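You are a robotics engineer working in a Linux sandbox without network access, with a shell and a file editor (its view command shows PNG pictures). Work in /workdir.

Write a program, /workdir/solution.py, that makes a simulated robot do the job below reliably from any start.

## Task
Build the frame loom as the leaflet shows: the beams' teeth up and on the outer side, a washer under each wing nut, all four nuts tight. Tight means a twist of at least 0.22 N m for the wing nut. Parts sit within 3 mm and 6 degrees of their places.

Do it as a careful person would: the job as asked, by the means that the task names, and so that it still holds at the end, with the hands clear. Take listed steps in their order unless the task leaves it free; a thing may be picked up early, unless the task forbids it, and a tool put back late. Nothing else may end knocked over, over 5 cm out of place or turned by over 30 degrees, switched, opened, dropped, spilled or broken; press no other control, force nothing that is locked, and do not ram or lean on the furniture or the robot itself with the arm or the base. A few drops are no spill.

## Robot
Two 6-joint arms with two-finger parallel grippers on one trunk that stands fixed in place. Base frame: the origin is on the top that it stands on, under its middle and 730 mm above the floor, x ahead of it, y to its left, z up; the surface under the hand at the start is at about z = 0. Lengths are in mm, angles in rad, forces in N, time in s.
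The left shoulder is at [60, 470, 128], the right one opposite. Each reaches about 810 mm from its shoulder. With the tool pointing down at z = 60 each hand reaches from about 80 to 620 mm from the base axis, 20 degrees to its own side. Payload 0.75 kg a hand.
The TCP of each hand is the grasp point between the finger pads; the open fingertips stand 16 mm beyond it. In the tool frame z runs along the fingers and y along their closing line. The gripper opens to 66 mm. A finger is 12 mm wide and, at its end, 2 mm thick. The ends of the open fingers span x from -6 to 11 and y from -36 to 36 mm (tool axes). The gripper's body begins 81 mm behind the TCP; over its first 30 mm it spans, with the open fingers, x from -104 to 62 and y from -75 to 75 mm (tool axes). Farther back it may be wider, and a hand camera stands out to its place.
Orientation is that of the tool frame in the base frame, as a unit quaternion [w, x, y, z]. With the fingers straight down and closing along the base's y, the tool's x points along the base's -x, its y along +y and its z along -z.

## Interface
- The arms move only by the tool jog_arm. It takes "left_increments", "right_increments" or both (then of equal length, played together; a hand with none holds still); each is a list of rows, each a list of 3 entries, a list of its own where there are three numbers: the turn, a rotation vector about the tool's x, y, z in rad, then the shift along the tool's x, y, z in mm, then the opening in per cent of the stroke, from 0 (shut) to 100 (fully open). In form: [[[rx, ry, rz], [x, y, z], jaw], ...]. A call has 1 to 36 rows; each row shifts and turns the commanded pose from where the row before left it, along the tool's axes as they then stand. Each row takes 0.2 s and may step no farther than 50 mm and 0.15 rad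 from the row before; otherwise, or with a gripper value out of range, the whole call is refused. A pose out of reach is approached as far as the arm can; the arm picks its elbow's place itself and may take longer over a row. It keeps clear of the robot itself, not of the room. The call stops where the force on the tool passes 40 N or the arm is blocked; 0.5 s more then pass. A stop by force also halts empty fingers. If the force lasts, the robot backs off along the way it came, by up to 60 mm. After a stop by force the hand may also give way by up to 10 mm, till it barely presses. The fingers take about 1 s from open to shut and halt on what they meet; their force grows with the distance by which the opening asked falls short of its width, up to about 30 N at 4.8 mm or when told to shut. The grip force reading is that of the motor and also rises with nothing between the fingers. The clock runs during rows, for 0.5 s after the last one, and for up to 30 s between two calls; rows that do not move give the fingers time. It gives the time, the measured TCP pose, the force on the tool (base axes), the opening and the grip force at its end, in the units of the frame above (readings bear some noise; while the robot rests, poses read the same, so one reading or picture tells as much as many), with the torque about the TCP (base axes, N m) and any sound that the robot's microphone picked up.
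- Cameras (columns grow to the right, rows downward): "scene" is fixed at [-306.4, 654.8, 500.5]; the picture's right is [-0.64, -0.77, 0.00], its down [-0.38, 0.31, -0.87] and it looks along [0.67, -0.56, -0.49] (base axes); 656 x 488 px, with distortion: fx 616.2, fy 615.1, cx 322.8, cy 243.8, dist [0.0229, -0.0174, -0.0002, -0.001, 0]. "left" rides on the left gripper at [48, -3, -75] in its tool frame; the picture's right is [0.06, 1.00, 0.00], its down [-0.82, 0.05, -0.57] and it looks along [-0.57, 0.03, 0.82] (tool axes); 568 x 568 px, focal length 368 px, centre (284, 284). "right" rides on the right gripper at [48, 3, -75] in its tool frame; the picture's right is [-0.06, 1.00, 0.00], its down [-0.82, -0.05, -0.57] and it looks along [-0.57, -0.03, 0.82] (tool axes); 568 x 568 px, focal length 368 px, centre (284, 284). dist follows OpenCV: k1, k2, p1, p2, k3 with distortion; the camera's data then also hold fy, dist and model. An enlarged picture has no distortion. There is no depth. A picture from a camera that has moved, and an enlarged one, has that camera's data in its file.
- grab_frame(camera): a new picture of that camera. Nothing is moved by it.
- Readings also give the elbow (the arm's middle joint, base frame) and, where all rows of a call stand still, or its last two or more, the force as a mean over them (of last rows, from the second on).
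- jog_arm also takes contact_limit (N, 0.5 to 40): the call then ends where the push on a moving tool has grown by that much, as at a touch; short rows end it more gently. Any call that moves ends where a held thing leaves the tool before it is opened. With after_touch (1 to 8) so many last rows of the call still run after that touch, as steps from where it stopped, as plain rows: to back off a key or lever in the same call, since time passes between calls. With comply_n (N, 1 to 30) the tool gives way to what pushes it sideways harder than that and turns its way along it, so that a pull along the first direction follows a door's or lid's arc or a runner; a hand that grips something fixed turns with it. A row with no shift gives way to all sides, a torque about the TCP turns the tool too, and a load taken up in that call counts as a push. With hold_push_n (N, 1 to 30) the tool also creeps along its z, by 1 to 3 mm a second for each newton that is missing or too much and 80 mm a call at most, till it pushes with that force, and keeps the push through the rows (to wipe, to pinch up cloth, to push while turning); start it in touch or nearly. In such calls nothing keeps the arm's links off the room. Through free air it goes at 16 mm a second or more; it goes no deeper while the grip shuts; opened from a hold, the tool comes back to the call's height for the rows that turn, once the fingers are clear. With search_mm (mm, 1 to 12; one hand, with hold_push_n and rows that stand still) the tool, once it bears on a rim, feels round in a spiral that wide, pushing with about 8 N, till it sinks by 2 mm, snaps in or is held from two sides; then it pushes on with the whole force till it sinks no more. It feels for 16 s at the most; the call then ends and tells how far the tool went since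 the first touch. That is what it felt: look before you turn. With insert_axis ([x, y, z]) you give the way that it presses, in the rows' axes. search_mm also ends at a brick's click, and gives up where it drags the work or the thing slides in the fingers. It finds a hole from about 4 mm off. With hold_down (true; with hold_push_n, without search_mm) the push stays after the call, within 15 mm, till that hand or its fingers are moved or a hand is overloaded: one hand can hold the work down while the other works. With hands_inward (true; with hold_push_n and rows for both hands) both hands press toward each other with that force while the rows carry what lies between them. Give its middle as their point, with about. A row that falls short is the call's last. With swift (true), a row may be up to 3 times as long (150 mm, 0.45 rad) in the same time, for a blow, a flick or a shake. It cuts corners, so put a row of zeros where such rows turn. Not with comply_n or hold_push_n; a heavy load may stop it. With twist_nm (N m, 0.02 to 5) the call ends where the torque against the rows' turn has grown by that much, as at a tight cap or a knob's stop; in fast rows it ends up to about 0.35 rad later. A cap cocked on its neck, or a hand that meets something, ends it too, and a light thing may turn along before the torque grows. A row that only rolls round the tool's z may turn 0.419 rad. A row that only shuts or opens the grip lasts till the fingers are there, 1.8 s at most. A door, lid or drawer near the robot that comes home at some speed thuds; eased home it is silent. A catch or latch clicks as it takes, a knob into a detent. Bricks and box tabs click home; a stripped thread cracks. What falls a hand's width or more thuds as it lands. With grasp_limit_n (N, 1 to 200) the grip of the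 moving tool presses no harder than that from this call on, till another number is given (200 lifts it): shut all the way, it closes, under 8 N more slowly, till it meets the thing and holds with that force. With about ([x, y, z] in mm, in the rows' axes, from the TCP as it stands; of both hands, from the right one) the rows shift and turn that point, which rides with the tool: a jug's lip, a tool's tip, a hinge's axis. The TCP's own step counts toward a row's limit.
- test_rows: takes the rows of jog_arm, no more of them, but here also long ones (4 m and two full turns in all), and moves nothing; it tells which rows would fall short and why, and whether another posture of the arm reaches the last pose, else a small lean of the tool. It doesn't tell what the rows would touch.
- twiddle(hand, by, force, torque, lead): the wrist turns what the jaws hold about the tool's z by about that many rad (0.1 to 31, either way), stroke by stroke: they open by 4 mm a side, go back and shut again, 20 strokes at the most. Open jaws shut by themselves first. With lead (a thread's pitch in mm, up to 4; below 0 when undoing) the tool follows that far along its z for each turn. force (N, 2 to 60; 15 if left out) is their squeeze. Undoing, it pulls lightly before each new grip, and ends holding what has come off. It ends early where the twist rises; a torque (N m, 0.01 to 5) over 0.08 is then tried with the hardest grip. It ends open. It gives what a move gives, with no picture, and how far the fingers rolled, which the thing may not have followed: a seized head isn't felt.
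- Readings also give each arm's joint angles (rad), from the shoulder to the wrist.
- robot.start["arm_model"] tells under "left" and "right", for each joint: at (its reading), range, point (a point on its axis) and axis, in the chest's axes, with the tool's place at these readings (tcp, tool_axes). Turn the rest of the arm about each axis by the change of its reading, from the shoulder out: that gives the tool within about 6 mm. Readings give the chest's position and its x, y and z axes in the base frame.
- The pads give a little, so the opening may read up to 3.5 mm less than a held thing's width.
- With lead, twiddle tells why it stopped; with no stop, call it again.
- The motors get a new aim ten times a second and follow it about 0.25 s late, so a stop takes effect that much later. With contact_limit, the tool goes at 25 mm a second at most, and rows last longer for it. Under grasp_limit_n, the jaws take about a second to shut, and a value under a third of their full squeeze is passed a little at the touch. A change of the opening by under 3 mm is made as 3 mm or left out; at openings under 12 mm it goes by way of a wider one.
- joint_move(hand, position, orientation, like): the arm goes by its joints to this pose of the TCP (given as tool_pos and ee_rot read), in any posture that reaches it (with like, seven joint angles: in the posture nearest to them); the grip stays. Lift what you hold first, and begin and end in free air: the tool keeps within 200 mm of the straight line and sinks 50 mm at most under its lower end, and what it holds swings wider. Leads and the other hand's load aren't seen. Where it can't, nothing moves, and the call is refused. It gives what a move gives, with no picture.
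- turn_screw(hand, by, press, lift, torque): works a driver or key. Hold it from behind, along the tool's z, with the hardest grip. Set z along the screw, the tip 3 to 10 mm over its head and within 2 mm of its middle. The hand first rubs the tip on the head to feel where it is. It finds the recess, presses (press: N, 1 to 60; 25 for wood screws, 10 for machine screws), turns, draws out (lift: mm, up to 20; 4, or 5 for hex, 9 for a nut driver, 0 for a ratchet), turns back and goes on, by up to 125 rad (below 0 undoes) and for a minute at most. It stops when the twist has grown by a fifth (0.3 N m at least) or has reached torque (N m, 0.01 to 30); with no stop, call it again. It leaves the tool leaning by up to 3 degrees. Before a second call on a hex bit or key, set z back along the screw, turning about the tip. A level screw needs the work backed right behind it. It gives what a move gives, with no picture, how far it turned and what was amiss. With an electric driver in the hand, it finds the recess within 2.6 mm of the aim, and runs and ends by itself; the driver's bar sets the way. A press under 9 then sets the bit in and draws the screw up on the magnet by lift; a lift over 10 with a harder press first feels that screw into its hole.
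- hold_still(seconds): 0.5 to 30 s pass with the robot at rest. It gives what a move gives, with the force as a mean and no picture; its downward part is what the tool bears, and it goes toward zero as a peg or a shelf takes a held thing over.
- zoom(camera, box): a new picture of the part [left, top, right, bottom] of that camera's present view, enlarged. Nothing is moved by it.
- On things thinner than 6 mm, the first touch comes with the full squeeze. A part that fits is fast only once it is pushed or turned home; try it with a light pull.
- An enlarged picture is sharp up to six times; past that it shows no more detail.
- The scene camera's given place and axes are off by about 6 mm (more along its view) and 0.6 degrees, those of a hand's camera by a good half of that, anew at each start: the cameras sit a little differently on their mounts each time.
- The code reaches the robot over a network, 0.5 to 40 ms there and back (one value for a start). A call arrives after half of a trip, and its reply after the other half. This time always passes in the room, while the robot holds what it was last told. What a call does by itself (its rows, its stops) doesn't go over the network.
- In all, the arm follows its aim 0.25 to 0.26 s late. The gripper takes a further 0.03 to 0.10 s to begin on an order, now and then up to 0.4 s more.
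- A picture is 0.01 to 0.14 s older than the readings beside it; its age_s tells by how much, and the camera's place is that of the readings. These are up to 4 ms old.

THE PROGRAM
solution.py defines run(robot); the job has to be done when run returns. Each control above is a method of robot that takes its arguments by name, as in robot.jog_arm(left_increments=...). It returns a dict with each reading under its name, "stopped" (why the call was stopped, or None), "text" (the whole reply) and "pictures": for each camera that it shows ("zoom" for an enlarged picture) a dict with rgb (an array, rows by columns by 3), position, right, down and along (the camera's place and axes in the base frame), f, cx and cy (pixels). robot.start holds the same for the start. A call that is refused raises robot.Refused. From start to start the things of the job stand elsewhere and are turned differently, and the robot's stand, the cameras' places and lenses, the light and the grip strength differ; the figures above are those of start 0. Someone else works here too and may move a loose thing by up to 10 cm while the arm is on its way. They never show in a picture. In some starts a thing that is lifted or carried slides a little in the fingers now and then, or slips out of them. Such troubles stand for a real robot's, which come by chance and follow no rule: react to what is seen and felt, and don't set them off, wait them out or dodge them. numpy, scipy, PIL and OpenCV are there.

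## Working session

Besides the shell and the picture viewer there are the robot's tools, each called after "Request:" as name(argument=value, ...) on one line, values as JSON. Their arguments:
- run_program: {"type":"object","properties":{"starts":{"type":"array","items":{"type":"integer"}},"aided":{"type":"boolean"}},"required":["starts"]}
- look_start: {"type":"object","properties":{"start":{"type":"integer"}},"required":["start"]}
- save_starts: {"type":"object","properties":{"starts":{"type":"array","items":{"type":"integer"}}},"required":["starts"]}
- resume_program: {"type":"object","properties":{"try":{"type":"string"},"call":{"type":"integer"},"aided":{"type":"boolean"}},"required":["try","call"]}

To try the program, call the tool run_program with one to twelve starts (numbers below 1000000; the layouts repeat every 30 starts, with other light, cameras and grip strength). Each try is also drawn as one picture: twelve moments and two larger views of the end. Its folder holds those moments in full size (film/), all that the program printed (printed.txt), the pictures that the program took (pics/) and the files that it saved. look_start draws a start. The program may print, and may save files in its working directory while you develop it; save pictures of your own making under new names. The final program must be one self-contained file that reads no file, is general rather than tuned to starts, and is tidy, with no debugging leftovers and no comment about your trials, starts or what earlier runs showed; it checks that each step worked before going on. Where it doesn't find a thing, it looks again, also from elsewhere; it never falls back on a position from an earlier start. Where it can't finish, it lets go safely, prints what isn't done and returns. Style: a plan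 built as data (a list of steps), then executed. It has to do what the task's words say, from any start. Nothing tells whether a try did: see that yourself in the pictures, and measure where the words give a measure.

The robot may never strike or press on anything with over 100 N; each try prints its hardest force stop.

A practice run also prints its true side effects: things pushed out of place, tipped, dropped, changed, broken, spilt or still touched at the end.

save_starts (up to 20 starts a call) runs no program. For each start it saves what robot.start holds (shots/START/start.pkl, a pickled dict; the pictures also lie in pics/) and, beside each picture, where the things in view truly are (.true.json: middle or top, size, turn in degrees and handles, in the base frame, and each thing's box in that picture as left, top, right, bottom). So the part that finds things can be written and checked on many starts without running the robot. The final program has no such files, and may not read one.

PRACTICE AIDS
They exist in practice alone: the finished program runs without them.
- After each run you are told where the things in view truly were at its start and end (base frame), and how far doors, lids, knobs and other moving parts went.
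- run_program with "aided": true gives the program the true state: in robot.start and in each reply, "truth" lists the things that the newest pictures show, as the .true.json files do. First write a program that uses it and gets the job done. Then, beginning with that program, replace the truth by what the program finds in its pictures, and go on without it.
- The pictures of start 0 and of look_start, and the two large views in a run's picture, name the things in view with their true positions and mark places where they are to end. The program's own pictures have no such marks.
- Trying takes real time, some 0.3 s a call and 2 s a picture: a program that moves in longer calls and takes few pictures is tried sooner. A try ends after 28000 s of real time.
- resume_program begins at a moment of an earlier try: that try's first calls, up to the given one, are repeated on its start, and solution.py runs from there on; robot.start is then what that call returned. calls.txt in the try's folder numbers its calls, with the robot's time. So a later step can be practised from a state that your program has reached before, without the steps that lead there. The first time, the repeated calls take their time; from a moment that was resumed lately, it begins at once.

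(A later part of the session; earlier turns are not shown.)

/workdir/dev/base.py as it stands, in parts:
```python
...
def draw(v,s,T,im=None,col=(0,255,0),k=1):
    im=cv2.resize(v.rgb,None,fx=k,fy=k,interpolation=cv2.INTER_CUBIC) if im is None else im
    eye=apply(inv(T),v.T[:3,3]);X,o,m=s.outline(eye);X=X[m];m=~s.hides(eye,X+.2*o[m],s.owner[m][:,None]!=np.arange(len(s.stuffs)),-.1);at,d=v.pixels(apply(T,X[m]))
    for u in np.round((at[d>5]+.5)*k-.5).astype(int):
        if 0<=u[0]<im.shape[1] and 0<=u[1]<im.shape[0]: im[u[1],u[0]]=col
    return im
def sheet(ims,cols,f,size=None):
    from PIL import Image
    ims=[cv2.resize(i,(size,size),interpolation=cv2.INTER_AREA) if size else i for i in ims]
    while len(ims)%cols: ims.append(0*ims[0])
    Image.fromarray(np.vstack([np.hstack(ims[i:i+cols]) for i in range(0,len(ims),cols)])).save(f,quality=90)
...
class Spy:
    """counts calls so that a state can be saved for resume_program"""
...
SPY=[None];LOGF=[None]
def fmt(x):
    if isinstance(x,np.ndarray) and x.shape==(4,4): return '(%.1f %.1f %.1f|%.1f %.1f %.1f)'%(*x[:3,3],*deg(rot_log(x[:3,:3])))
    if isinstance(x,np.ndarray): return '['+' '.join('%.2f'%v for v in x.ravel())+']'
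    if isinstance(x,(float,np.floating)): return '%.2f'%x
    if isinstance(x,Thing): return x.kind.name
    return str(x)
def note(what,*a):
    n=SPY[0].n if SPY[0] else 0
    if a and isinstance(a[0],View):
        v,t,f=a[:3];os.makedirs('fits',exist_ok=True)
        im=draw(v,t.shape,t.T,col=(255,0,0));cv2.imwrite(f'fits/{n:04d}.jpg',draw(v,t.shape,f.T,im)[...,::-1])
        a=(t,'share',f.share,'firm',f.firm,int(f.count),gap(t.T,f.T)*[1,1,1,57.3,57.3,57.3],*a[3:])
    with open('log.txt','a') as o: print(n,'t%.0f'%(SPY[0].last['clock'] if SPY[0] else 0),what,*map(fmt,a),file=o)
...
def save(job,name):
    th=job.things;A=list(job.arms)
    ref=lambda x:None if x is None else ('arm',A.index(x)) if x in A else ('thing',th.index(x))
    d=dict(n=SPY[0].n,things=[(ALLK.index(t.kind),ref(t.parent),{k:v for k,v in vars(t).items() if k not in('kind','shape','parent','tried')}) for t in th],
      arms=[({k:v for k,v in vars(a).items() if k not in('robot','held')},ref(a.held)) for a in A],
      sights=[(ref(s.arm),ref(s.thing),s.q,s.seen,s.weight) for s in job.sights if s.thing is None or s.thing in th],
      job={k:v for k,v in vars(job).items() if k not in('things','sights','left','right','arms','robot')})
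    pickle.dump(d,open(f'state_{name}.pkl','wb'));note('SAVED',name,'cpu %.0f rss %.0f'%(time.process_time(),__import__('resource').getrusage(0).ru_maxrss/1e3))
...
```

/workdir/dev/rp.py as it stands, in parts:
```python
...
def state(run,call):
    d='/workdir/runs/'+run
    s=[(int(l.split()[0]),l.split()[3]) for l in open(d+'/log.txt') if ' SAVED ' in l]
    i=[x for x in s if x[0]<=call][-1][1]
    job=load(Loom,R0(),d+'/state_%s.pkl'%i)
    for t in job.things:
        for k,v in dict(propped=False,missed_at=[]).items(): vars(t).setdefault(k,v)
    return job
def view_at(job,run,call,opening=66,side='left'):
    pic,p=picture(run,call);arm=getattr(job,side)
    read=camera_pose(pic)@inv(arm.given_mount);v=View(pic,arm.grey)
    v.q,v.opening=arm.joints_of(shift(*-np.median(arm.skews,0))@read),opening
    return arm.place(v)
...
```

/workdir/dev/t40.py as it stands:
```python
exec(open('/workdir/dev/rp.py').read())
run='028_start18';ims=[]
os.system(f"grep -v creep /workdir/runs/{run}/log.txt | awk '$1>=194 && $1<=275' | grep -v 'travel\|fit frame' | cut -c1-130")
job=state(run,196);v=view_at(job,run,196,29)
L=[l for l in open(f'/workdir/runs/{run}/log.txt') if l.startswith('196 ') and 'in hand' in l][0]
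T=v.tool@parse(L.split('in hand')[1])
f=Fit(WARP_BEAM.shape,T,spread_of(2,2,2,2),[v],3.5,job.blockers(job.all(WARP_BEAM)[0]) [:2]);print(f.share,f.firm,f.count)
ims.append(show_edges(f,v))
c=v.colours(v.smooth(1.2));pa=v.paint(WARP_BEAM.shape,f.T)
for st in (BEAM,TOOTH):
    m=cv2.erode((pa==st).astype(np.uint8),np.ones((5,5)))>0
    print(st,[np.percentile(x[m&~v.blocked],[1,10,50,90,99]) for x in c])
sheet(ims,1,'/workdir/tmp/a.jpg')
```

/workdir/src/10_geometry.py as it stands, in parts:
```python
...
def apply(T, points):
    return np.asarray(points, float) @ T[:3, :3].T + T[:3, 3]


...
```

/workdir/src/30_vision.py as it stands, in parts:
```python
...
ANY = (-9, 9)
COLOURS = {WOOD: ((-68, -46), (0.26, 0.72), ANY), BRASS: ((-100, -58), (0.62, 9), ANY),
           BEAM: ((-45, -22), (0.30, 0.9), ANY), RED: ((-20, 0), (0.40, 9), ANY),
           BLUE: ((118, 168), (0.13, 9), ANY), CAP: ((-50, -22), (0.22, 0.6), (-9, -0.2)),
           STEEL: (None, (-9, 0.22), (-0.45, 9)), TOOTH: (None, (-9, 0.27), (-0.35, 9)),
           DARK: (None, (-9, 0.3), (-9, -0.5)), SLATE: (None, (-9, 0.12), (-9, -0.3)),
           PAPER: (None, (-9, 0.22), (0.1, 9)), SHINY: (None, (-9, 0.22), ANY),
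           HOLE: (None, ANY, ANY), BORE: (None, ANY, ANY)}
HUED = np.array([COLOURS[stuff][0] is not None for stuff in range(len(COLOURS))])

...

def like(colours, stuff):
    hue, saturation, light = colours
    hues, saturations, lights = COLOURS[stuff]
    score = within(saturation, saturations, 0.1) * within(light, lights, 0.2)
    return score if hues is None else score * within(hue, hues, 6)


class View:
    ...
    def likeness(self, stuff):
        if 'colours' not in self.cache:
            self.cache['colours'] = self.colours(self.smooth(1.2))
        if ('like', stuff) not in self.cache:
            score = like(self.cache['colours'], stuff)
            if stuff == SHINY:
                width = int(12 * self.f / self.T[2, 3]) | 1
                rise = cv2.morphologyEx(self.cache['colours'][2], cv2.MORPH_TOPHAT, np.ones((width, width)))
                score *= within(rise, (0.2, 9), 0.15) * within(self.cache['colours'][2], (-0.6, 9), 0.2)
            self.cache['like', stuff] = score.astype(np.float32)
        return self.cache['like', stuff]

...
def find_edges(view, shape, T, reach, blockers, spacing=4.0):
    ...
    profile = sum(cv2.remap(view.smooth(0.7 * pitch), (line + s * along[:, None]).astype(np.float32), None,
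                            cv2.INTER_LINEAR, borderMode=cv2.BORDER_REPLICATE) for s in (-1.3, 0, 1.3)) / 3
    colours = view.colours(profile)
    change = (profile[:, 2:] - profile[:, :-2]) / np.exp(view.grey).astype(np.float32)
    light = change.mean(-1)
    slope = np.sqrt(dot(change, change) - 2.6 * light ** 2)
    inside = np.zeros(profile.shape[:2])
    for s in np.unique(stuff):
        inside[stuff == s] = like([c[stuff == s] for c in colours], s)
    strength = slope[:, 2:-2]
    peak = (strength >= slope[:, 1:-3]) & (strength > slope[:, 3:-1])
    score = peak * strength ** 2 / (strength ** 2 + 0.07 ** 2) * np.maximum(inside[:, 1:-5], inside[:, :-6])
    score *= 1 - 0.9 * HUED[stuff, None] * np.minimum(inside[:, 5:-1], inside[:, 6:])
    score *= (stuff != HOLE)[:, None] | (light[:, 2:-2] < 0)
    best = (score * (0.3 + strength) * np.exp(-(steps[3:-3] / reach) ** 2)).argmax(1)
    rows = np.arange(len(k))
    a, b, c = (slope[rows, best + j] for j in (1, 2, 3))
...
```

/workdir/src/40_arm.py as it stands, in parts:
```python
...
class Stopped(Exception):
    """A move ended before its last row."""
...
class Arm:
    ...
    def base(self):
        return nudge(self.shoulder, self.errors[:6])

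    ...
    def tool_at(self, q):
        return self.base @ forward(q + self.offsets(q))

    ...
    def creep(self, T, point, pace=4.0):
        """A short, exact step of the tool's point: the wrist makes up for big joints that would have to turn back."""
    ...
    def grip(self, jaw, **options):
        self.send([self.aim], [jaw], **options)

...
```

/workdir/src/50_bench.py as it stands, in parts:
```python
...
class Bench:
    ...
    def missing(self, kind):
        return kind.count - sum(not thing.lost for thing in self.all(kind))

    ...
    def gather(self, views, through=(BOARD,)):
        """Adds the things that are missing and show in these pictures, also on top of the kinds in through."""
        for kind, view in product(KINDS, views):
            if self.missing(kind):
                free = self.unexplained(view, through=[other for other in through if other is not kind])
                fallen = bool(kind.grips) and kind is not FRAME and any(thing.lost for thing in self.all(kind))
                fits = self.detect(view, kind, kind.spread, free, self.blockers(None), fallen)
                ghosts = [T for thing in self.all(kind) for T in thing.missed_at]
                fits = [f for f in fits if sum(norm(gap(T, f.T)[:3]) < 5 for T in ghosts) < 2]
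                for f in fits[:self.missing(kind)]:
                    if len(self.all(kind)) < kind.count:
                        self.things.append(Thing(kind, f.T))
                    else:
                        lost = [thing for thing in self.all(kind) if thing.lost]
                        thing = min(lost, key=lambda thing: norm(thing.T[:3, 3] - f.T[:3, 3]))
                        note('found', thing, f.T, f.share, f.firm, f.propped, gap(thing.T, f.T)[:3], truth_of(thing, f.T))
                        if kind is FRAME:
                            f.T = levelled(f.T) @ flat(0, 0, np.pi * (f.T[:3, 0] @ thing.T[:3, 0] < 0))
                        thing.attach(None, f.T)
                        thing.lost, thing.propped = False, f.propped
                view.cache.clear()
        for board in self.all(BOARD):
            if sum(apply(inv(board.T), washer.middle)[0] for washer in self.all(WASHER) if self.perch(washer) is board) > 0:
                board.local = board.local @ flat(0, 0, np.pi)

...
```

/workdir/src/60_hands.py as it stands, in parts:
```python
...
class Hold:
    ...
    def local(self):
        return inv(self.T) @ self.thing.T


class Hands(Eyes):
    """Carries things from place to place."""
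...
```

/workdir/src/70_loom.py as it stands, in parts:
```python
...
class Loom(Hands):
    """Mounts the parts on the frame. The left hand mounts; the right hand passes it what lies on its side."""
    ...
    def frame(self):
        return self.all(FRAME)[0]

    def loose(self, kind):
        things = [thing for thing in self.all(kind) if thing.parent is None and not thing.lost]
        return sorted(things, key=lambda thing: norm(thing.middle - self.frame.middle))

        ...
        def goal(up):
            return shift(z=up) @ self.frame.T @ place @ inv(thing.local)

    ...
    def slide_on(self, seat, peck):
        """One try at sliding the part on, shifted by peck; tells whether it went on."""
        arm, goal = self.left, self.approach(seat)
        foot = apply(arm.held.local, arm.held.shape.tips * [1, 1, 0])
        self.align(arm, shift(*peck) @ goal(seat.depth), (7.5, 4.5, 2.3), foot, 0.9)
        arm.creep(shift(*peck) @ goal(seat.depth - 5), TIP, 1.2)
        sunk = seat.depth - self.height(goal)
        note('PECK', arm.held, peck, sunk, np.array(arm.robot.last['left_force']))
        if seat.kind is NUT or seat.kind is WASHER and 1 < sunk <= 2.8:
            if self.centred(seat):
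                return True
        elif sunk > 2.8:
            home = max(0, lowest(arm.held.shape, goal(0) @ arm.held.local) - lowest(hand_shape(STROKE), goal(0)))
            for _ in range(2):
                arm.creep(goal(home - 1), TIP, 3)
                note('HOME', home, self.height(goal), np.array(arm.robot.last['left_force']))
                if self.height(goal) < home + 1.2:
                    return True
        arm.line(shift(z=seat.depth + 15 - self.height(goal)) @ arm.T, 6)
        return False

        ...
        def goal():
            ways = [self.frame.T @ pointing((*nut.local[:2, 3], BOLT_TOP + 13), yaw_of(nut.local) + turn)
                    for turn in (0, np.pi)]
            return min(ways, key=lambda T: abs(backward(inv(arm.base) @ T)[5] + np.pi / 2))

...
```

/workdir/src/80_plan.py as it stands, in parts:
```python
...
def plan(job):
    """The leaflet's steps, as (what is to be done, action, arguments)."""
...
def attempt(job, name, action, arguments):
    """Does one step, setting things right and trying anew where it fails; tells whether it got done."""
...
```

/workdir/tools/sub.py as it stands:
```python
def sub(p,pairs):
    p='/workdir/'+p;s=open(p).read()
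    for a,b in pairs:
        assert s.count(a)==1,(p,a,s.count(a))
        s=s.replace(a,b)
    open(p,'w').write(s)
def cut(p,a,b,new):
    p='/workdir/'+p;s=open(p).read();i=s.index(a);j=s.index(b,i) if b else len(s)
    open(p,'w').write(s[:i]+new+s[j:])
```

View /workdir/tmp/a.jpg

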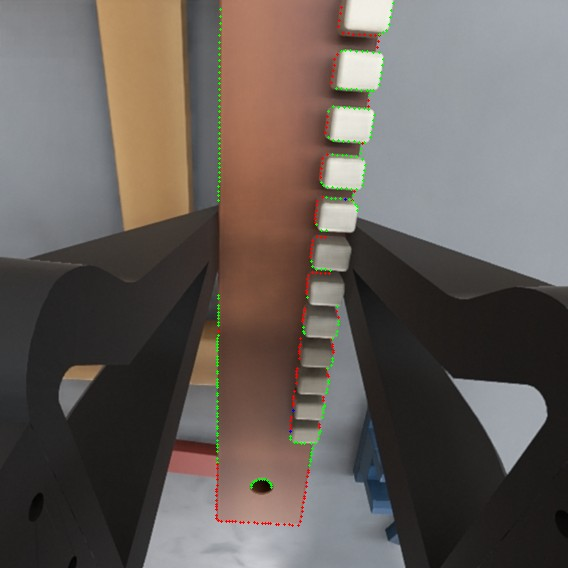

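```bash
cd /workdir; cat > tmp/e1.py <<'EOF'
exec(open('/workdir/tools/sub.py').read())
sub('src/30_vision.py',[
("""HUED = np.array(""","""# the same, widened for edges, which have to be found in glare and shade too
EDGE_COLOURS = {**COLOURS, WOOD: ((-68, -46), (0.17, 0.72), ANY), BEAM: ((-48, -18), (0.14, 0.9), ANY),
                RED: ((-22, 2), (0.2, 9), ANY), TOOTH: (None, (-9, 0.27), (-0.85, 9))}
HUED = np.array("""),
("def like(colours, stuff):","def like(colours, ranges):"),
("hues, saturations, lights = COLOURS[stuff]","hues, saturations, lights = ranges"),
("like(self.cache['colours'], stuff)","like(self.cache['colours'], COLOURS[stuff])"),
("for c in colours], s)","for c in colours], EDGE_COLOURS[s])"),
])
sub('src/70_loom.py',[
("""            for _ in range(2):
                arm.creep(goal(home - 1), TIP, 3)""","""            for enough in (1.2, 2.2):
                arm.creep(goal(home - 1), TIP, 3)"""),
("< home + 1.2:","< home + enough:")])
EOF
python3 tmp/e1.py; sed -i 's/^os.system.*//' dev/t40.py; python3 dev/t40.py | head -1
cat > dev/t41.py <<'EOF'
exec(open('/workdir/dev/rp.py').read())
ims=[]
for run,call,kind in (('028_start13',113,WARP_BEAM),('028_start29',211,WARP_BEAM),('028_start20',140,WARP_BEAM),('027_start1',172,WARP_BEAM),('028_start1',458,BAR),('028_start1',455,BAR),('027_start18',273,STICK),('027_start29',240,STICK)):
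    job=state(run,call);v=view_at(job,run,call)
    t=job.loose(kind)[0];t.lost=True;TRACE.clear();t0=time.time()
    job.gather([v]);job.gather([v],BEARERS)
    print(run,call,'lost' if t.lost else fmt(t.T),'tilt %.0f'%deg(np.arccos(t.T[2,2])),t.propped,'%.1fs'%(time.time()-t0),[('%.2f %.2f sh%.2f fi%.2f'%(x[1],x[8],x[2],x[3])) for x in TRACE if x[0]==kind.name])
    im=v.rgb.copy()
    for x in TRACE:
        if x[0]==kind.name: im=draw(v,kind.shape,x[7],im)
    ims.append(im)
sheet(ims,4,'/workdir/tmp/a.jpg',400)
EOF
python3 dev/t41.py
```

```text
0.8848167539267016 0.8758385768821773 338
028_start13 113 (360.3 201.0 34.9|70.3 -68.3 69.9) tilt 90 True 3.7s ['0.95 0.94 sh0.25 fi0.80', '0.95 0.94 sh0.94 fi0.89']
028_start29 211 (346.4 99.3 37.7|-71.8 -67.9 -72.3) tilt 90 True 2.0s ['0.75 0.70 sh0.50 fi0.85']
028_start20 140 (415.6 316.7 19.7|112.9 -121.8 17.4) tilt 162 False 1.7s ['0.99 0.99 sh0.93 fi0.97']
027_start1 172 (520.1 176.1 19.8|1.7 -162.0 -0.2) tilt 162 False 2.0s ['1.00 1.00 sh0.60 fi0.98']
028_start1 458 (329.2 122.7 17.7|-1.3 0.6 86.5) tilt 1 True 2.0s ['0.96 0.95 sh0.17 fi0.97', '0.96 0.95 sh0.86 fi0.99', '0.31 0.33 sh0.69 fi0.71', '0.15 0.14 sh0.51 fi0.85', '0.04 0.10 sh0.45 fi0.96']
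028_start1 455 (330.4 122.2 17.4|-0.3 1.3 86.2) tilt 1 True 0.8s ['0.78 0.78 sh0.89 fi0.99', '0.60 0.20 sh0.61 fi1.00']
027_start18 273 (365.4 303.3 29.7|-1.1 0.4 93.1) tilt 1 True 0.3s ['0.86 0.58 sh0.53 fi0.89']
027_start29 240 (198.2 192.6 11.4|-15.7 -0.2 129.5) tilt 13 True 0.2s ['1.00 1.00 sh0.70 fi0.96']
```

View /workdir/tmp/a.jpg

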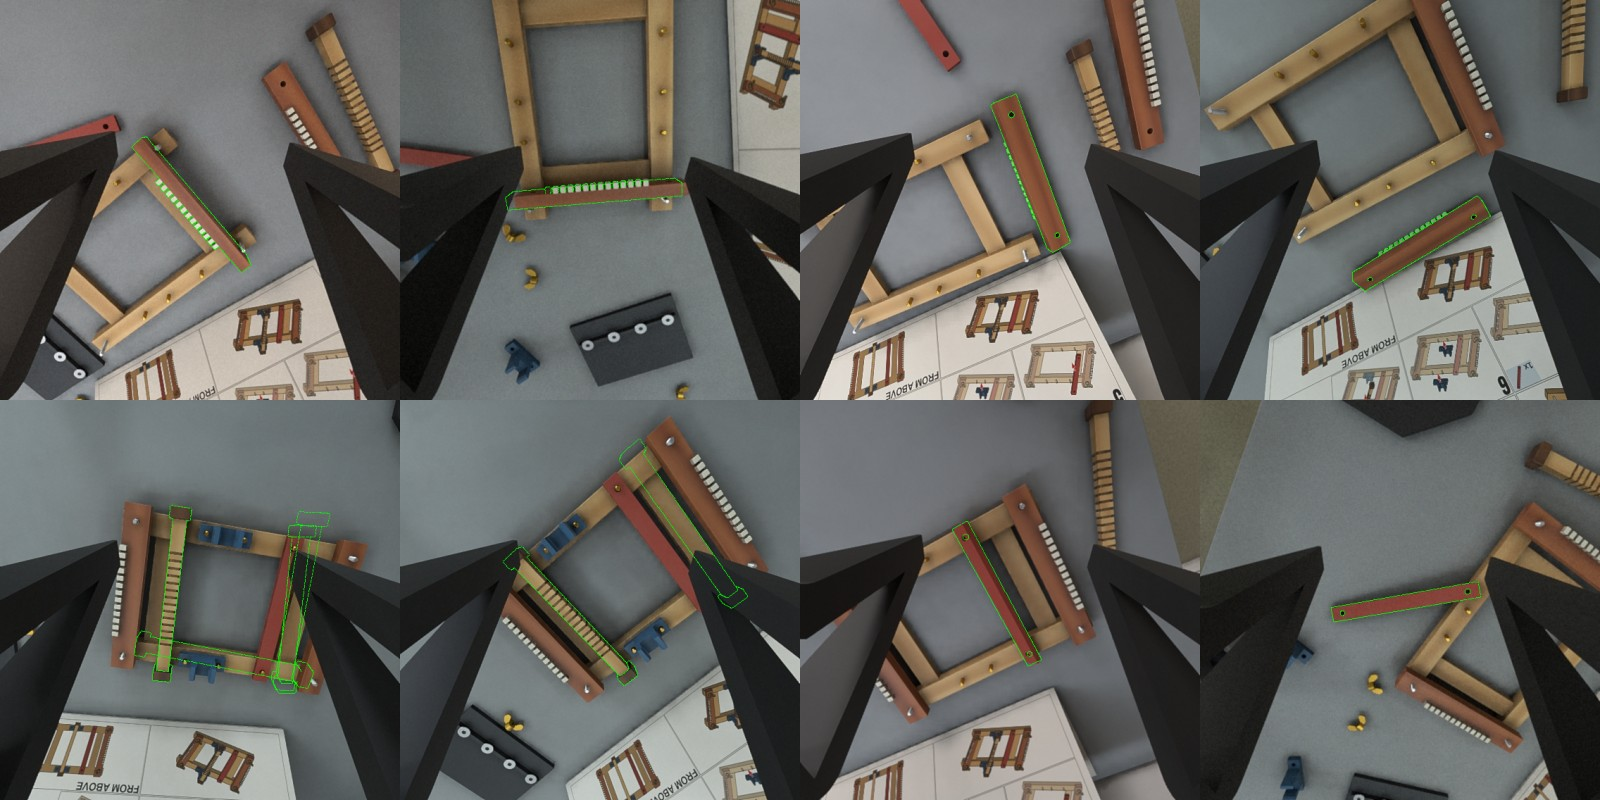

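```bash
cd /workdir; cat > tmp/e1.py <<'EOF'
exec(open('/workdir/tools/sub.py').read())
sub('src/50_bench.py',[("for f in fits[:self.missing(kind)]:","for f in sorted(fits, key=lambda f: -f.firm)[:self.missing(kind)]:")])
EOF
python3 tmp/e1.py
cat > dev/chaos.py <<'EOF'
exec(open('/workdir/dev/base.py').read())
DROP={WARP_BEAM:3}
SKIP=('washer','wing nut','lease','heddle')
OVER=0.8
def run(robot):
    rng=np.random.default_rng(int(abs(robot.start['left_tool_pos'][0]*1000+robot.start['right_tool_pos'][1]*10)))
    pick,follow=Hands.pick,Arm.follow;B={}
    def pick2(s,hold):
        pick(s,hold);k=hold.thing.kind;B.clear()
        if DROP.get(k,0)>0 and rng.random()<0.7: B['n']=int(rng.integers(1,10));B['over']=rng.random()<OVER
    def follow2(a,path,jaw=None,learn=True):
        if a.held and 'n' in B:
            for i,q in enumerate(path):
                p=apply(inv(job.frame.T)@a.tool_at(q),a.held.local[:3,3])
                B['n']-=(abs(p[0])<165 and abs(p[1])<110) if B['over'] else 0.6
                if B['n']<=0:
                    B.clear();follow(a,path[:i+1],jaw,learn);DROP[a.held.kind]-=1;note('CHAOS',a.held,a.held.T)
                    a.grip(min(STROKE,a.opening+12));raise Stopped('chaos')
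        follow(a,path,jaw,learn)
    Hands.pick,Arm.follow=pick2,follow2
    robot=SPY[0]=Spy(robot)
    job=Loom(robot);job.done=0;attempt(job,'survey',job.survey,[]);save(job,'0')
    for i,st in enumerate(plan(job)):
        if st[0].startswith(SKIP): continue
        note('STEP',st[0])
        if st[0].startswith('wing'): st=(st[0],job.mount,st[2])
        if not attempt(job,*st): print('FAILED',st[0]);break
        job.done=i+1;save(job,str(i+1))
    attempt(job,'free',job.recover,[]);attempt(job,'retire',job.retire,[])
EOF
cp dev/chaos.py solution.py; timeout 500 python3 dev/fake.py 1 2>&1 | tail -5
```

```text
1 4s 455 F:-50,80,0 M:blockl F:-50,80,0 M:beaml p p p p S:nutl-36/15/1 S:nutr-36/22/3 S:nutr36/22/4
```

Request:
run_program(starts=[13,20,29,1,10,14], aided=true)

```text
start 13: the program ran to its end; ended at 656 s after 446 calls; force stops 0; side effects: none; picture: runs/031_start13/film.png
truly, at the start (base frame, mm): loom frame middle [363.0, 79.0, 23.0], turned -88.0 degrees; warp beam middle [330.0, 305.0, 12.0], turned 79.0 degrees; warp beam middle [390.0, 371.0, 12.0], turned -90.0 degrees; washer middle [344.0, -128.0, 17.0], turned 90.0 degrees; washer middle [388.0, -128.0, 17.0], turned 90.0 degrees; washer middle [432.0, -128.0, 17.0], turned 90.0 degrees; washer middle [476.0, -128.0, 17.0], turned 90.0 degrees; heddle block middle [257.0, -172.0, 20.0], turned -163.0 degrees; heddle block middle [328.0, -315.0, 20.0], turned -93.0 degrees; heddle bar middle [384.0, 431.0, 12.0], turned -94.0 degrees; lease stick middle [186.0, 86.0, 5.0], turned -19.0 degrees; wing nut middle [160.0, -10.0, 16.0], turned -92.0 degrees; wing nut middle [289.0, -238.0, 7.0], turned -35.0 degrees; wing nut middle [199.0, -59.0, 7.0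], turned 22.0 degrees; wing nut middle [536.0, -183.0, 7.0], turned -18.0 degrees; parts board middle [410.0, -160.0, 8.0], turned -90.0 degrees
truly, at the end (base frame, mm): loom frame middle [355.0, 236.0, 23.0], turned -89.0 degrees; warp beam middle [358.0, 106.0, 32.0], turned -89.0 degrees; warp beam middle [352.0, 366.0, 32.0], turned 91.0 degrees; washer middle [344.0, -128.0, 17.0], turned 90.0 degrees; washer middle [388.0, -128.0, 17.0], turned 90.0 degrees; washer middle [432.0, -128.0, 17.0], turned 90.0 degrees; washer middle [476.0, -128.0, 17.0], turned 90.0 degrees; heddle block middle [257.0, -172.0, 20.0], turned -163.0 degrees; heddle block middle [328.0, -315.0, 20.0], turned -93.0 degrees; heddle bar middle [384.0, 431.0, 12.0], turned -94.0 degrees; lease stick middle [186.0, 86.0, 5.0], turned -19.0 degrees; wing nut middle [160.0, -10.0, 16.0], turned -92.0 degrees; wing nut middle [289.0, -238.0, 7.0], turned -35.0 degrees; wing nut middle [199.0, -59.0, 7.0], turned 22.0 degrees; wing nut middle [536.0, -183.0, 7.0], turned -18.0 degrees; kit box left lid wing middle [259.0, -546.0, 2.0], turned to 0.0 degrees (shut 90.0, open 0.0)
truly, parts that move: kit box lid flap turns from 90 (shut) to 0 (open) degrees: 0 at the start, 0 to 0 on the way, 0 at the end; kit box left lid wing turns from 90 (shut) to 0 (open) degrees: 0 at the start, 0 to 0 on the way, 0 at the end
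first warp beam: chaos
second warp beam: the warp beam is not where it was
second warp beam: chaos

start 20: the program ran to its end; ended at 345 s after 266 calls; force stops 0; side effects: none; picture: runs/031_start20/film.png
truly, at the start (base frame, mm): loom frame middle [416.0, 133.0, 23.0], turned -92.0 degrees; warp beam middle [345.0, 480.0, 12.0], turned 83.0 degrees; warp beam middle [372.0, 367.0, 12.0], turned -88.0 degrees; washer middle [335.0, -72.0, 17.0], turned 81.0 degrees; washer middle [378.0, -80.0, 17.0], turned 81.0 degrees; washer middle [421.0, -87.0, 17.0], turned 81.0 degrees; washer middle [465.0, -94.0, 17.0], turned 81.0 degrees; heddle block middle [110.0, 54.0, 20.0], turned 142.0 degrees; heddle block middle [259.0, 10.0, 20.0], turned -146.0 degrees; heddle bar middle [412.0, 421.0, 12.0], turned -92.0 degrees; lease stick middle [157.0, 272.0, 5.0], turned 99.0 degrees; wing nut middle [192.0, -233.0, 7.0], turned -50.0 degrees; wing nut middle [237.0, -108.0, 7.0], turned 24.0 degrees; wing nut middle [197.0, -142.0, 7.0], turned -98.0 degrees; wing nut middle [438.0, -176.0, 15.0], turned -45.0 degrees; parts board middle [394.0, -115.0, 8.0], turned -99.0 degrees
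truly, at the end (base frame, mm): loom frame middle [375.0, 239.0, 23.0], turned -93.0 degrees; warp beam middle [381.0, 368.0, 32.0], turned 87.0 degrees; warp beam middle [368.0, 109.0, 32.0], turned -93.0 degrees; washer middle [335.0, -72.0, 17.0], turned 81.0 degrees; washer middle [378.0, -80.0, 17.0], turned 81.0 degrees; washer middle [421.0, -87.0, 17.0], turned 81.0 degrees; washer middle [465.0, -94.0, 17.0], turned 81.0 degrees; heddle block middle [110.0, 54.0, 20.0], turned 142.0 degrees; heddle block middle [259.0, 10.0, 20.0], turned -146.0 degrees; heddle bar middle [411.0, 416.0, 12.0], turned -95.0 degrees; lease stick middle [157.0, 272.0, 5.0], turned 99.0 degrees; wing nut middle [192.0, -233.0, 7.0], turned -50.0 degrees; wing nut middle [237.0, -108.0, 7.0], turned 24.0 degrees; wing nut middle [197.0, -142.0, 7.0], turned -98.0 degrees; wing nut middle [438.0, -176.0, 15.0], turned -45.0 degrees; kit box left lid wing middle [260.0, -546.0, 2.0], turned to 0.0 degrees (shut 90.0, open 0.0)
truly, parts that move: kit box lid flap turns from 90 (shut) to 0 (open) degrees: 0 at the start, 0 to 0 on the way, 0 at the end; kit box left lid wing turns from 90 (shut) to 0 (open) degrees: 0 at the start, 0 to 0 on the way, 0 at the end
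first warp beam: chaos
second warp beam: chaos
second warp beam: chaos

start 29: the program ran to its end; ended at 314 s after 221 calls; force stops 0; side effects: none; picture: runs/031_start29/film.png
truly, at the start (base frame, mm): loom frame middle [382.0, 93.0, 23.0], turned -95.0 degrees; warp beam middle [390.0, 290.0, 12.0], turned -88.0 degrees; warp beam middle [378.0, 483.0, 12.0], turned -84.0 degrees; washer middle [296.0, -143.0, 17.0], turned 101.0 degrees; washer middle [339.0, -134.0, 17.0], turned 101.0 degrees; washer middle [382.0, -125.0, 17.0], turned 101.0 degrees; washer middle [425.0, -117.0, 17.0], turned 101.0 degrees; heddle block middle [89.0, 57.0, 20.0], turned 166.0 degrees; heddle block middle [184.0, -157.0, 20.0], turned -61.0 degrees; heddle bar middle [390.0, 355.0, 12.0], turned 95.0 degrees; lease stick middle [130.0, 182.0, 5.0], turned -107.0 degrees; wing nut middle [223.0, 57.0, 7.0], turned 135.0 degrees; wing nut middle [438.0, -284.0, 7.0], turned 72.0 degrees; wing nut middle [573.0, -179.0, 7.0], turned 18.0 degrees; wing nut middle [232.0, -18.0, 7.0], turned -107.0 degrees; parts board middle [367.0, -161.0, 8.0], turned -79.0 degrees
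truly, at the end (base frame, mm): loom frame middle [362.0, 222.0, 23.0], turned -96.0 degrees; warp beam middle [375.0, 351.0, 32.0], turned 85.0 degrees; warp beam middle [349.0, 93.0, 32.0], turned -96.0 degrees; washer middle [296.0, -143.0, 17.0], turned 101.0 degrees; washer middle [339.0, -134.0, 17.0], turned 101.0 degrees; washer middle [382.0, -125.0, 17.0], turned 101.0 degrees; washer middle [425.0, -117.0, 17.0], turned 101.0 degrees; heddle block middle [89.0, 57.0, 20.0], turned 166.0 degrees; heddle block middle [184.0, -157.0, 20.0], turned -61.0 degrees; heddle bar middle [345.0, 434.0, 12.0], turned 95.0 degrees; lease stick middle [130.0, 182.0, 5.0], turned -107.0 degrees; wing nut middle [223.0, 57.0, 7.0], turned 135.0 degrees; wing nut middle [438.0, -284.0, 7.0], turned 72.0 degrees; wing nut middle [573.0, -179.0, 7.0], turned 18.0 degrees; wing nut middle [232.0, -18.0, 7.0], turned -107.0 degrees; kit box left lid wing middle [260.0, -546.0, 2.0], turned to 0.0 degrees (shut 90.0, open 0.0)
truly, parts that move: kit box left lid wing turns from 90 (shut) to 0 (open) degrees: 0 at the start, 0 to 0 on the way, 0 at the end; kit box lid flap turns from 90 (shut) to 0 (open) degrees: 0 at the start, 0 to 0 on the way, 0 at the end
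second warp beam: chaos

start 1: the program ran to its end; ended at 291 s after 206 calls; force stops 0; side effects: none; picture: runs/031_start1/film.png
truly, at the start (base frame, mm): loom frame middle [372.0, 112.0, 23.0], turned -94.0 degrees; warp beam middle [399.0, 312.0, 12.0], turned -87.0 degrees; warp beam middle [502.0, 377.0, 12.0], turned 83.0 degrees; washer middle [344.0, -128.0, 17.0], turned 90.0 degrees; washer middle [388.0, -128.0, 17.0], turned 90.0 degrees; washer middle [432.0, -128.0, 17.0], turned 90.0 degrees; washer middle [476.0, -128.0, 17.0], turned 90.0 degrees; heddle block middle [202.0, -67.0, 20.0], turned 84.0 degrees; heddle block middle [199.0, 16.0, 20.0], turned -13.0 degrees; heddle bar middle [358.0, 476.0, 12.0], turned 66.0 degrees; lease stick middle [122.0, 204.0, 5.0], turned 164.0 degrees; wing nut middle [296.0, -125.0, 7.0], turned -48.0 degrees; wing nut middle [389.0, -75.0, 7.0], turned 178.0 degrees; wing nut middle [254.0, -219.0, 7.0], turned 10.0 degrees; parts board middle [410.0, -160.0, 8.0], turned -90.0 degrees; leaflet middle [635.0, 98.0, 133.0], turned -91.0 degrees
truly, at the end (base frame, mm): loom frame middle [342.0, 199.0, 23.0], turned -94.0 degrees; warp beam middle [351.0, 329.0, 32.0], turned 85.0 degrees; warp beam middle [331.0, 69.0, 32.0], turned -95.0 degrees; washer middle [344.0, -128.0, 17.0], turned 90.0 degrees; washer middle [388.0, -128.0, 17.0], turned 90.0 degrees; heddle block middle [202.0, -67.0, 20.0], turned 84.0 degrees; heddle block middle [199.0, 16.0, 20.0], turned -13.0 degrees; heddle bar middle [358.0, 476.0, 12.0], turned 66.0 degrees; lease stick middle [122.0, 204.0, 5.0], turned 164.0 degrees; wing nut middle [296.0, -125.0, 7.0], turned -48.0 degrees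; wing nut middle [389.0, -75.0, 7.0], turned 178.0 degrees; wing nut middle [254.0, -219.0, 7.0], turned 10.0 degrees; wing nut middle [189.0, -174.0, 7.0], turned -7.0 degrees; kit box left lid wing middle [259.0, -546.0, 2.0], turned to 0.0 degrees (shut 90.0, open 0.0); kit box lid flap middle [370.0, -458.0, 2.0], turned to 0.0 degrees (shut 90.0, open 0.0); kit box lid middle [370.0, -549.0, 2.0], turned to 0.0 degrees (shut 90.0, open 0.0)
truly, parts that move: kit box lid flap turns from 90 (shut) to 0 (open) degrees: 0 at the start, 0 to 0 on the way, 0 at the end; kit box lid turns from 90 (shut) to 0 (open) degrees: 0 at the start, 0 to 0 on the way, 0 at the end; kit box left lid wing turns from 90 (shut) to 0 (open) degrees: 0 at the start, 0 to 0 on the way, 0 at the end
first warp beam: chaos

start 10: the program ran to its end; ended at 481 s after 330 calls; force stops 0; side effects: none; picture: runs/031_start10/film.png
truly, at the start (base frame, mm): loom frame middle [396.0, 110.0, 23.0], turned -88.0 degrees; warp beam middle [423.0, 305.0, 12.0], turned -87.0 degrees; warp beam middle [458.0, 381.0, 12.0], turned -95.0 degrees; washer middle [344.0, -106.0, 17.0], turned 95.0 degrees; washer middle [388.0, -102.0, 17.0], turned 95.0 degrees; washer middle [432.0, -99.0, 17.0], turned 95.0 degrees; washer middle [476.0, -95.0, 17.0], turned 95.0 degrees; heddle block middle [116.0, 139.0, 20.0], turned -4.0 degrees; heddle block middle [214.0, -39.0, 20.0], turned 30.0 degrees; heddle bar middle [333.0, 474.0, 12.0], turned -69.0 degrees; lease stick middle [193.0, 159.0, 5.0], turned -169.0 degrees; wing nut middle [256.0, 88.0, 7.0], turned -111.0 degrees; wing nut middle [243.0, -136.0, 7.0], turned -45.0 degrees; wing nut middle [269.0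, -247.0, 7.0], turned -105.0 degrees; parts board middle [413.0, -132.0, 8.0], turned -85.0 degrees; leaflet middle [625.0, 23.0, 133.0], turned -89.0 degrees
truly, at the end (base frame, mm): loom frame middle [375.0, 253.0, 23.0], turned -89.0 degrees; warp beam middle [371.0, 383.0, 32.0], turned 91.0 degrees; warp beam middle [377.0, 123.0, 32.0], turned -89.0 degrees; washer middle [344.0, -106.0, 17.0], turned 95.0 degrees; washer middle [388.0, -102.0, 17.0], turned 95.0 degrees; washer middle [432.0, -99.0, 17.0], turned 95.0 degrees; washer middle [476.0, -95.0, 17.0], turned 95.0 degrees; heddle block middle [116.0, 139.0, 20.0], turned -4.0 degrees; heddle block middle [214.0, -39.0, 20.0], turned 30.0 degrees; heddle bar middle [333.0, 474.0, 12.0], turned -69.0 degrees; lease stick middle [193.0, 159.0, 5.0], turned -169.0 degrees; wing nut middle [256.0, 88.0, 7.0], turned -111.0 degrees; wing nut middle [243.0, -136.0, 7.0], turned -45.0 degrees; wing nut middle [436.0, -282.0, 7.0], turned -87.0 degrees; wing nut middle [269.0, -247.0, 7.0], turned -105.0 degrees; kit box left lid wing middle [260.0, -546.0, 2.0], turned to 0.0 degrees (shut 90.0, open 0.0)
truly, parts that move: kit box lid flap turns from 90 (shut) to 0 (open) degrees: 0 at the start, 0 to 0 on the way, 0 at the end; kit box lid turns from 90 (shut) to 0 (open) degrees: 0 at the start, 0 to 0 on the way, 0 at the end; kit box left lid wing turns from 90 (shut) to 0 (open) degrees: 0 at the start, 0 to 0 on the way, 0 at the end
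second warp beam: chaos
second warp beam: chaos
second warp beam: the warp beam is not where it was
second warp beam: chaos
second warp beam: the warp beam is not where it was

start 14: the program ran to its end; ended at 262 s after 187 calls; force stops 0; side effects: none; picture: runs/031_start14/film.png
truly, at the start (base frame, mm): loom frame middle [396.0, 214.0, 23.0], turned -88.0 degrees; warp beam middle [402.0, 407.0, 12.0], turned -93.0 degrees; warp beam middle [257.0, 570.0, 12.0], turned 90.0 degrees; washer middle [352.0, -18.0, 17.0], turned 81.0 degrees; washer middle [395.0, -25.0, 17.0], turned 81.0 degrees; washer middle [439.0, -31.0, 17.0], turned 81.0 degrees; washer middle [482.0, -38.0, 17.0], turned 81.0 degrees; heddle block middle [133.0, 0.0, 20.0], turned 62.0 degrees; heddle block middle [264.0, 155.0, 20.0], turned 88.0 degrees; heddle bar middle [336.0, 482.0, 12.0], turned -79.0 degrees; lease stick middle [132.0, 282.0, 5.0], turned -47.0 degrees; wing nut middle [248.0, -140.0, 7.0], turned 28.0 degrees; wing nut middle [473.0, -93.0, 15.0], turned -129.0 degrees; wing nut middle [486.0, -180.0, 7.0], turned 27.0 degrees; wing nut middle [226.0, 28.0, 7.0], turned -169.0 degrees; parts board middle [412.0, -60.0, 8.0], turned -99.0 degrees
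truly, at the end (base frame, mm): loom frame middle [383.0, 258.0, 23.0], turned -88.0 degrees; warp beam middle [379.0, 388.0, 32.0], turned 92.0 degrees; warp beam middle [387.0, 128.0, 32.0], turned -88.0 degrees; washer middle [352.0, -18.0, 17.0], turned 81.0 degrees; washer middle [395.0, -25.0, 17.0], turned 81.0 degrees; washer middle [439.0, -31.0, 17.0], turned 81.0 degrees; washer middle [482.0, -38.0, 17.0], turned 81.0 degrees; heddle block middle [133.0, 0.0, 20.0], turned 62.0 degrees; heddle block middle [264.0, 155.0, 20.0], turned 88.0 degrees; heddle bar middle [336.0, 482.0, 12.0], turned -79.0 degrees; lease stick middle [132.0, 282.0, 5.0], turned -47.0 degrees; wing nut middle [248.0, -140.0, 7.0], turned 28.0 degrees; wing nut middle [473.0, -93.0, 15.0], turned -129.0 degrees; wing nut middle [486.0, -180.0, 7.0], turned 27.0 degrees; wing nut middle [226.0, 28.0, 7.0], turned -169.0 degrees; kit box left lid wing middle [259.0, -446.0, 2.0], turned to 0.0 degrees (shut 90.0, open 0.0)
truly, parts that move: kit box lid flap turns from 90 (shut) to 0 (open) degrees: 0 at the start, 0 to 0 on the way, 0 at the end; kit box lid turns from 90 (shut) to 0 (open) degrees: 0 at the start, 0 to 0 on the way, 0 at the end; kit box left lid wing turns from 90 (shut) to 0 (open) degrees: 0 at the start, 0 to 0 on the way, 0 at the end
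first warp beam: chaos
```

```bash
cd /workdir; L(){ grep "CHAOS\|found\|MOVE\|TROUBLE\|DRAG\|REBASE\|PECK" runs/031_start$1/log.txt; }; for s in 13 10 20; do echo == $s; L $s | cut -c1-175; done
```

```text
== 13
101 t158 CHAOS warp beam (356.8 222.9 67.2|0.1 -0.1 90.8)
102 t158 TROUBLE first warp beam chaos 
108 t163 found warp beam (353.2 288.6 19.5|134.5 -101.2 20.6) 0.98 0.98 False [-4.13 65.29 19.41] TRUE off [-2.14 3.68 0.42] tilt 162
134 t198 PECK warp beam (0, 0) 2.54 [0.40 0.20 1.10]
155 t219 PECK warp beam (0, 0) 2.30 [-0.20 0.80 2.30]
171 t235 PECK warp beam (0, 0) 4.65 [-0.20 0.20 0.70]
177 t241 MOVE warp beam left [354.14 285.32 8.58] -> (174.0 306.0 23.0|178.7 -21.8 -0.0)
216 t294 MOVE warp beam left [173.22 306.79 11.50] -> (306.0 3.2 25.8|95.5 95.5 -47.6)
221 t297 TROUBLE second warp beam the warp beam is not where it was 
227 t307 found warp beam (166.6 307.6 19.6|174.4 -21.7 26.8) 0.96 0.95 False [-6.62 0.84 -3.37] TRUE off [-1.94 1.23 0.34] tilt 162
227 t307 MOVE warp beam left [169.94 306.77 8.66] -> (306.0 3.2 25.8|95.5 95.5 -47.6)
237 t320 REBASE [0.77 0.12 -1.36 -1.44 0.74 2.64] 3.24
251 t339 found warp beam (305.9 19.4 15.0|70.1 68.6 -70.2) 0.85 0.84 False [-0.01 15.59 -0.05] TRUE off [2.31 3.05 0.02] tilt 90
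251 t339 MOVE warp beam left [305.69 7.95 14.98] -> (274.6 -37.7 11.1|12.6 46.9 -28.2)
263 t367 REBASE [0.15 -0.93 1.81 2.26 -0.86 -2.82] 0.79
274 t381 REBASE [-2.63 0.54 -1.64 1.68 1.37 -2.91] 1.81
277 t385 found warp beam (274.9 -37.9 0.0|-0.0 0.1 -29.2) 0.95 0.95 False [0.96 0.23 -14.98] TRUE off [3.04 1.92 0.48] tilt 0
277 t385 found wing nut (288.1 -232.9 6.8|86.8 -24.4 -30.5) 0.94 0.95 False [-1.27 8.86 -0.24] TRUE off [6.10 2.24 -0.02] tilt 90
304 t419 CHAOS warp beam (358.0 105.4 53.4|0.3 0.7 -89.4)
305 t420 TROUBLE second warp beam chaos 
311 t426 found warp beam (359.6 107.0 36.9|-68.2 -70.9 -69.1) 0.84 0.77 True [0.40 2.80 36.72] TRUE off [-0.41 3.55 -1.87] tilt 90
362 t528 found wing nut (287.8 -233.0 7.0|87.6 -28.0 -26.5) 1.00 1.00 False [-0.27 -0.13 0.16] TRUE off [6.34 2.39 0.16] tilt 90
384 t568 found wing nut (153.2 -25.1 7.1|68.1 -72.1 -70.6) 0.92 0.93 False [-0.03 -0.84 -0.03] TRUE off [15.76 14.62 9.01] tilt 90
384 t568 MOVE warp beam left [359.41 118.45 36.87] -> (274.6 -37.7 11.1|61.7 -16.5 138.6)
409 t602 found warp beam (274.0 -39.4 -0.0|0.1 -0.1 152.2) 0.88 0.84 False [-0.64 0.51 -15.02] TRUE off [3.00 2.39 0.52] tilt 0
435 t640 PECK warp beam (0, 0) 5.87 [1.90 -1.50 0.10]
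== 10
110 t167 PECK warp beam (0, 0) 2.86 [0.80 -0.20 1.00]
116 t173 MOVE warp beam left [461.92 380.58 11.59] -> (546.0 390.0 0.0|0.0 0.0 174.3)
166 t241 CHAOS warp beam (463.9 300.5 92.4|-0.8 -0.2 122.0)
167 t242 TROUBLE second warp beam chaos 
173 t248 found warp beam (484.3 278.7 40.3|132.7 -77.4 28.4) 0.86 0.62 True [20.47 -21.78 38.94] TRUE off [-2.38 1.24 0.50] tilt 147
173 t248 MOVE warp beam left [485.38 272.76 30.50] -> (310.0 -13.4 25.8|33.1 123.5 -16.5)
184 t268 CHAOS warp beam (401.9 118.2 99.9|-29.0 145.9 -15.3)
185 t269 TROUBLE second warp beam chaos 
200 t283 MOVE warp beam left [390.69 53.84 11.50] -> (310.0 -13.4 25.8|33.1 123.5 -16.5)
205 t285 TROUBLE second warp beam the warp beam is not where it was 
211 t299 found warp beam (429.7 119.0 32.2|30.7 -86.2 17.2) 1.00 1.00 True [38.99 65.16 9.21] TRUE off [-4.79 -1.14 -7.00] tilt 93
211 t299 MOVE warp beam left [419.79 113.14 32.00] -> (250.3 13.4 11.1|25.1 -43.4 56.3)
221 t315 CHAOS warp beam (430.2 114.5 44.5|29.7 -85.0 19.5)
222 t316 TROUBLE second warp beam chaos 
228 t323 found warp beam (408.4 101.4 25.9|-62.4 167.2 5.0) 0.90 0.88 True [-23.03 -12.69 -0.62] TRUE off [-3.48 0.93 0.61] tilt 176
228 t323 MOVE warp beam left [408.48 102.07 14.39] -> (310.0 -13.4 25.8|33.1 123.5 -16.5)
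252 t359 found warp beam (298.1 -6.6 14.6|105.5 -30.4 115.3) 0.76 0.77 True [-12.64 6.22 -0.37] TRUE off [-2.97 2.42 -0.54] tilt 90
252 t359 MOVE warp beam left [307.97 -12.42 15.54] -> (282.0 26.5 11.1|37.5 -37.5 84.2)
257 t365 TROUBLE second warp beam the warp beam is not where it was 
272 t397 found warp beam (298.3 -4.9 14.9|23.7 87.7 -23.8) 1.00 1.00 False [0.21 1.78 0.30] TRUE off [-3.21 0.67 0.06] tilt 90
272 t397 MOVE warp beam right [308.21 -10.67 14.94] -> (286.6 -13.7 11.1|12.6 46.9 -28.2)
298 t434 found warp beam (289.7 -15.8 -0.4|-0.3 -0.3 -29.9) 0.95 0.94 False [3.13 -1.77 -15.37] TRUE off [-2.68 0.73 0.88] tilt 0
319 t465 PECK warp beam (0, 0) 5.69 [0.20 -0.80 1.20]
== 20
110 t165 CHAOS warp beam (415.0 264.7 61.9|0.5 -0.0 88.1)
111 t166 TROUBLE first warp beam chaos 
117 t174 found warp beam (427.1 334.4 15.0|61.0 -74.2 60.5) 0.95 0.94 False [11.41 70.73 14.57] TRUE off [3.22 -0.15 0.04] tilt 90
142 t202 PECK warp beam (0, 0) 3.52 [0.30 -0.60 0.90]
148 t208 MOVE warp beam left [424.78 323.15 14.96] -> (488.3 473.3 15.0|60.8 -74.3 60.8)
186 t246 MOVE warp beam left [485.71 461.64 15.00] -> (182.5 42.0 11.1|0.0 -48.0 0.0)
196 t259 CHAOS warp beam (488.6 474.3 81.9|61.3 -73.5 59.8)
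197 t260 TROUBLE second warp beam chaos 
203 t265 found warp beam (492.4 473.1 -0.5|0.7 -0.4 81.5) 0.95 0.94 False [2.68 -0.92 -17.51] TRUE off [3.58 0.07 1.00] tilt 0
214 t280 CHAOS warp beam (379.5 281.6 91.1|-0.6 -0.9 57.1)
215 t281 TROUBLE second warp beam chaos 
221 t286 found warp beam (379.3 281.7 27.7|-3.6 -1.8 58.2) 0.93 0.93 True [-0.23 -1.02 25.91] TRUE off [3.37 -0.11 -0.19] tilt 4
256 t329 PECK warp beam (0, 0) 4.48 [0.30 -0.20 0.80]
```

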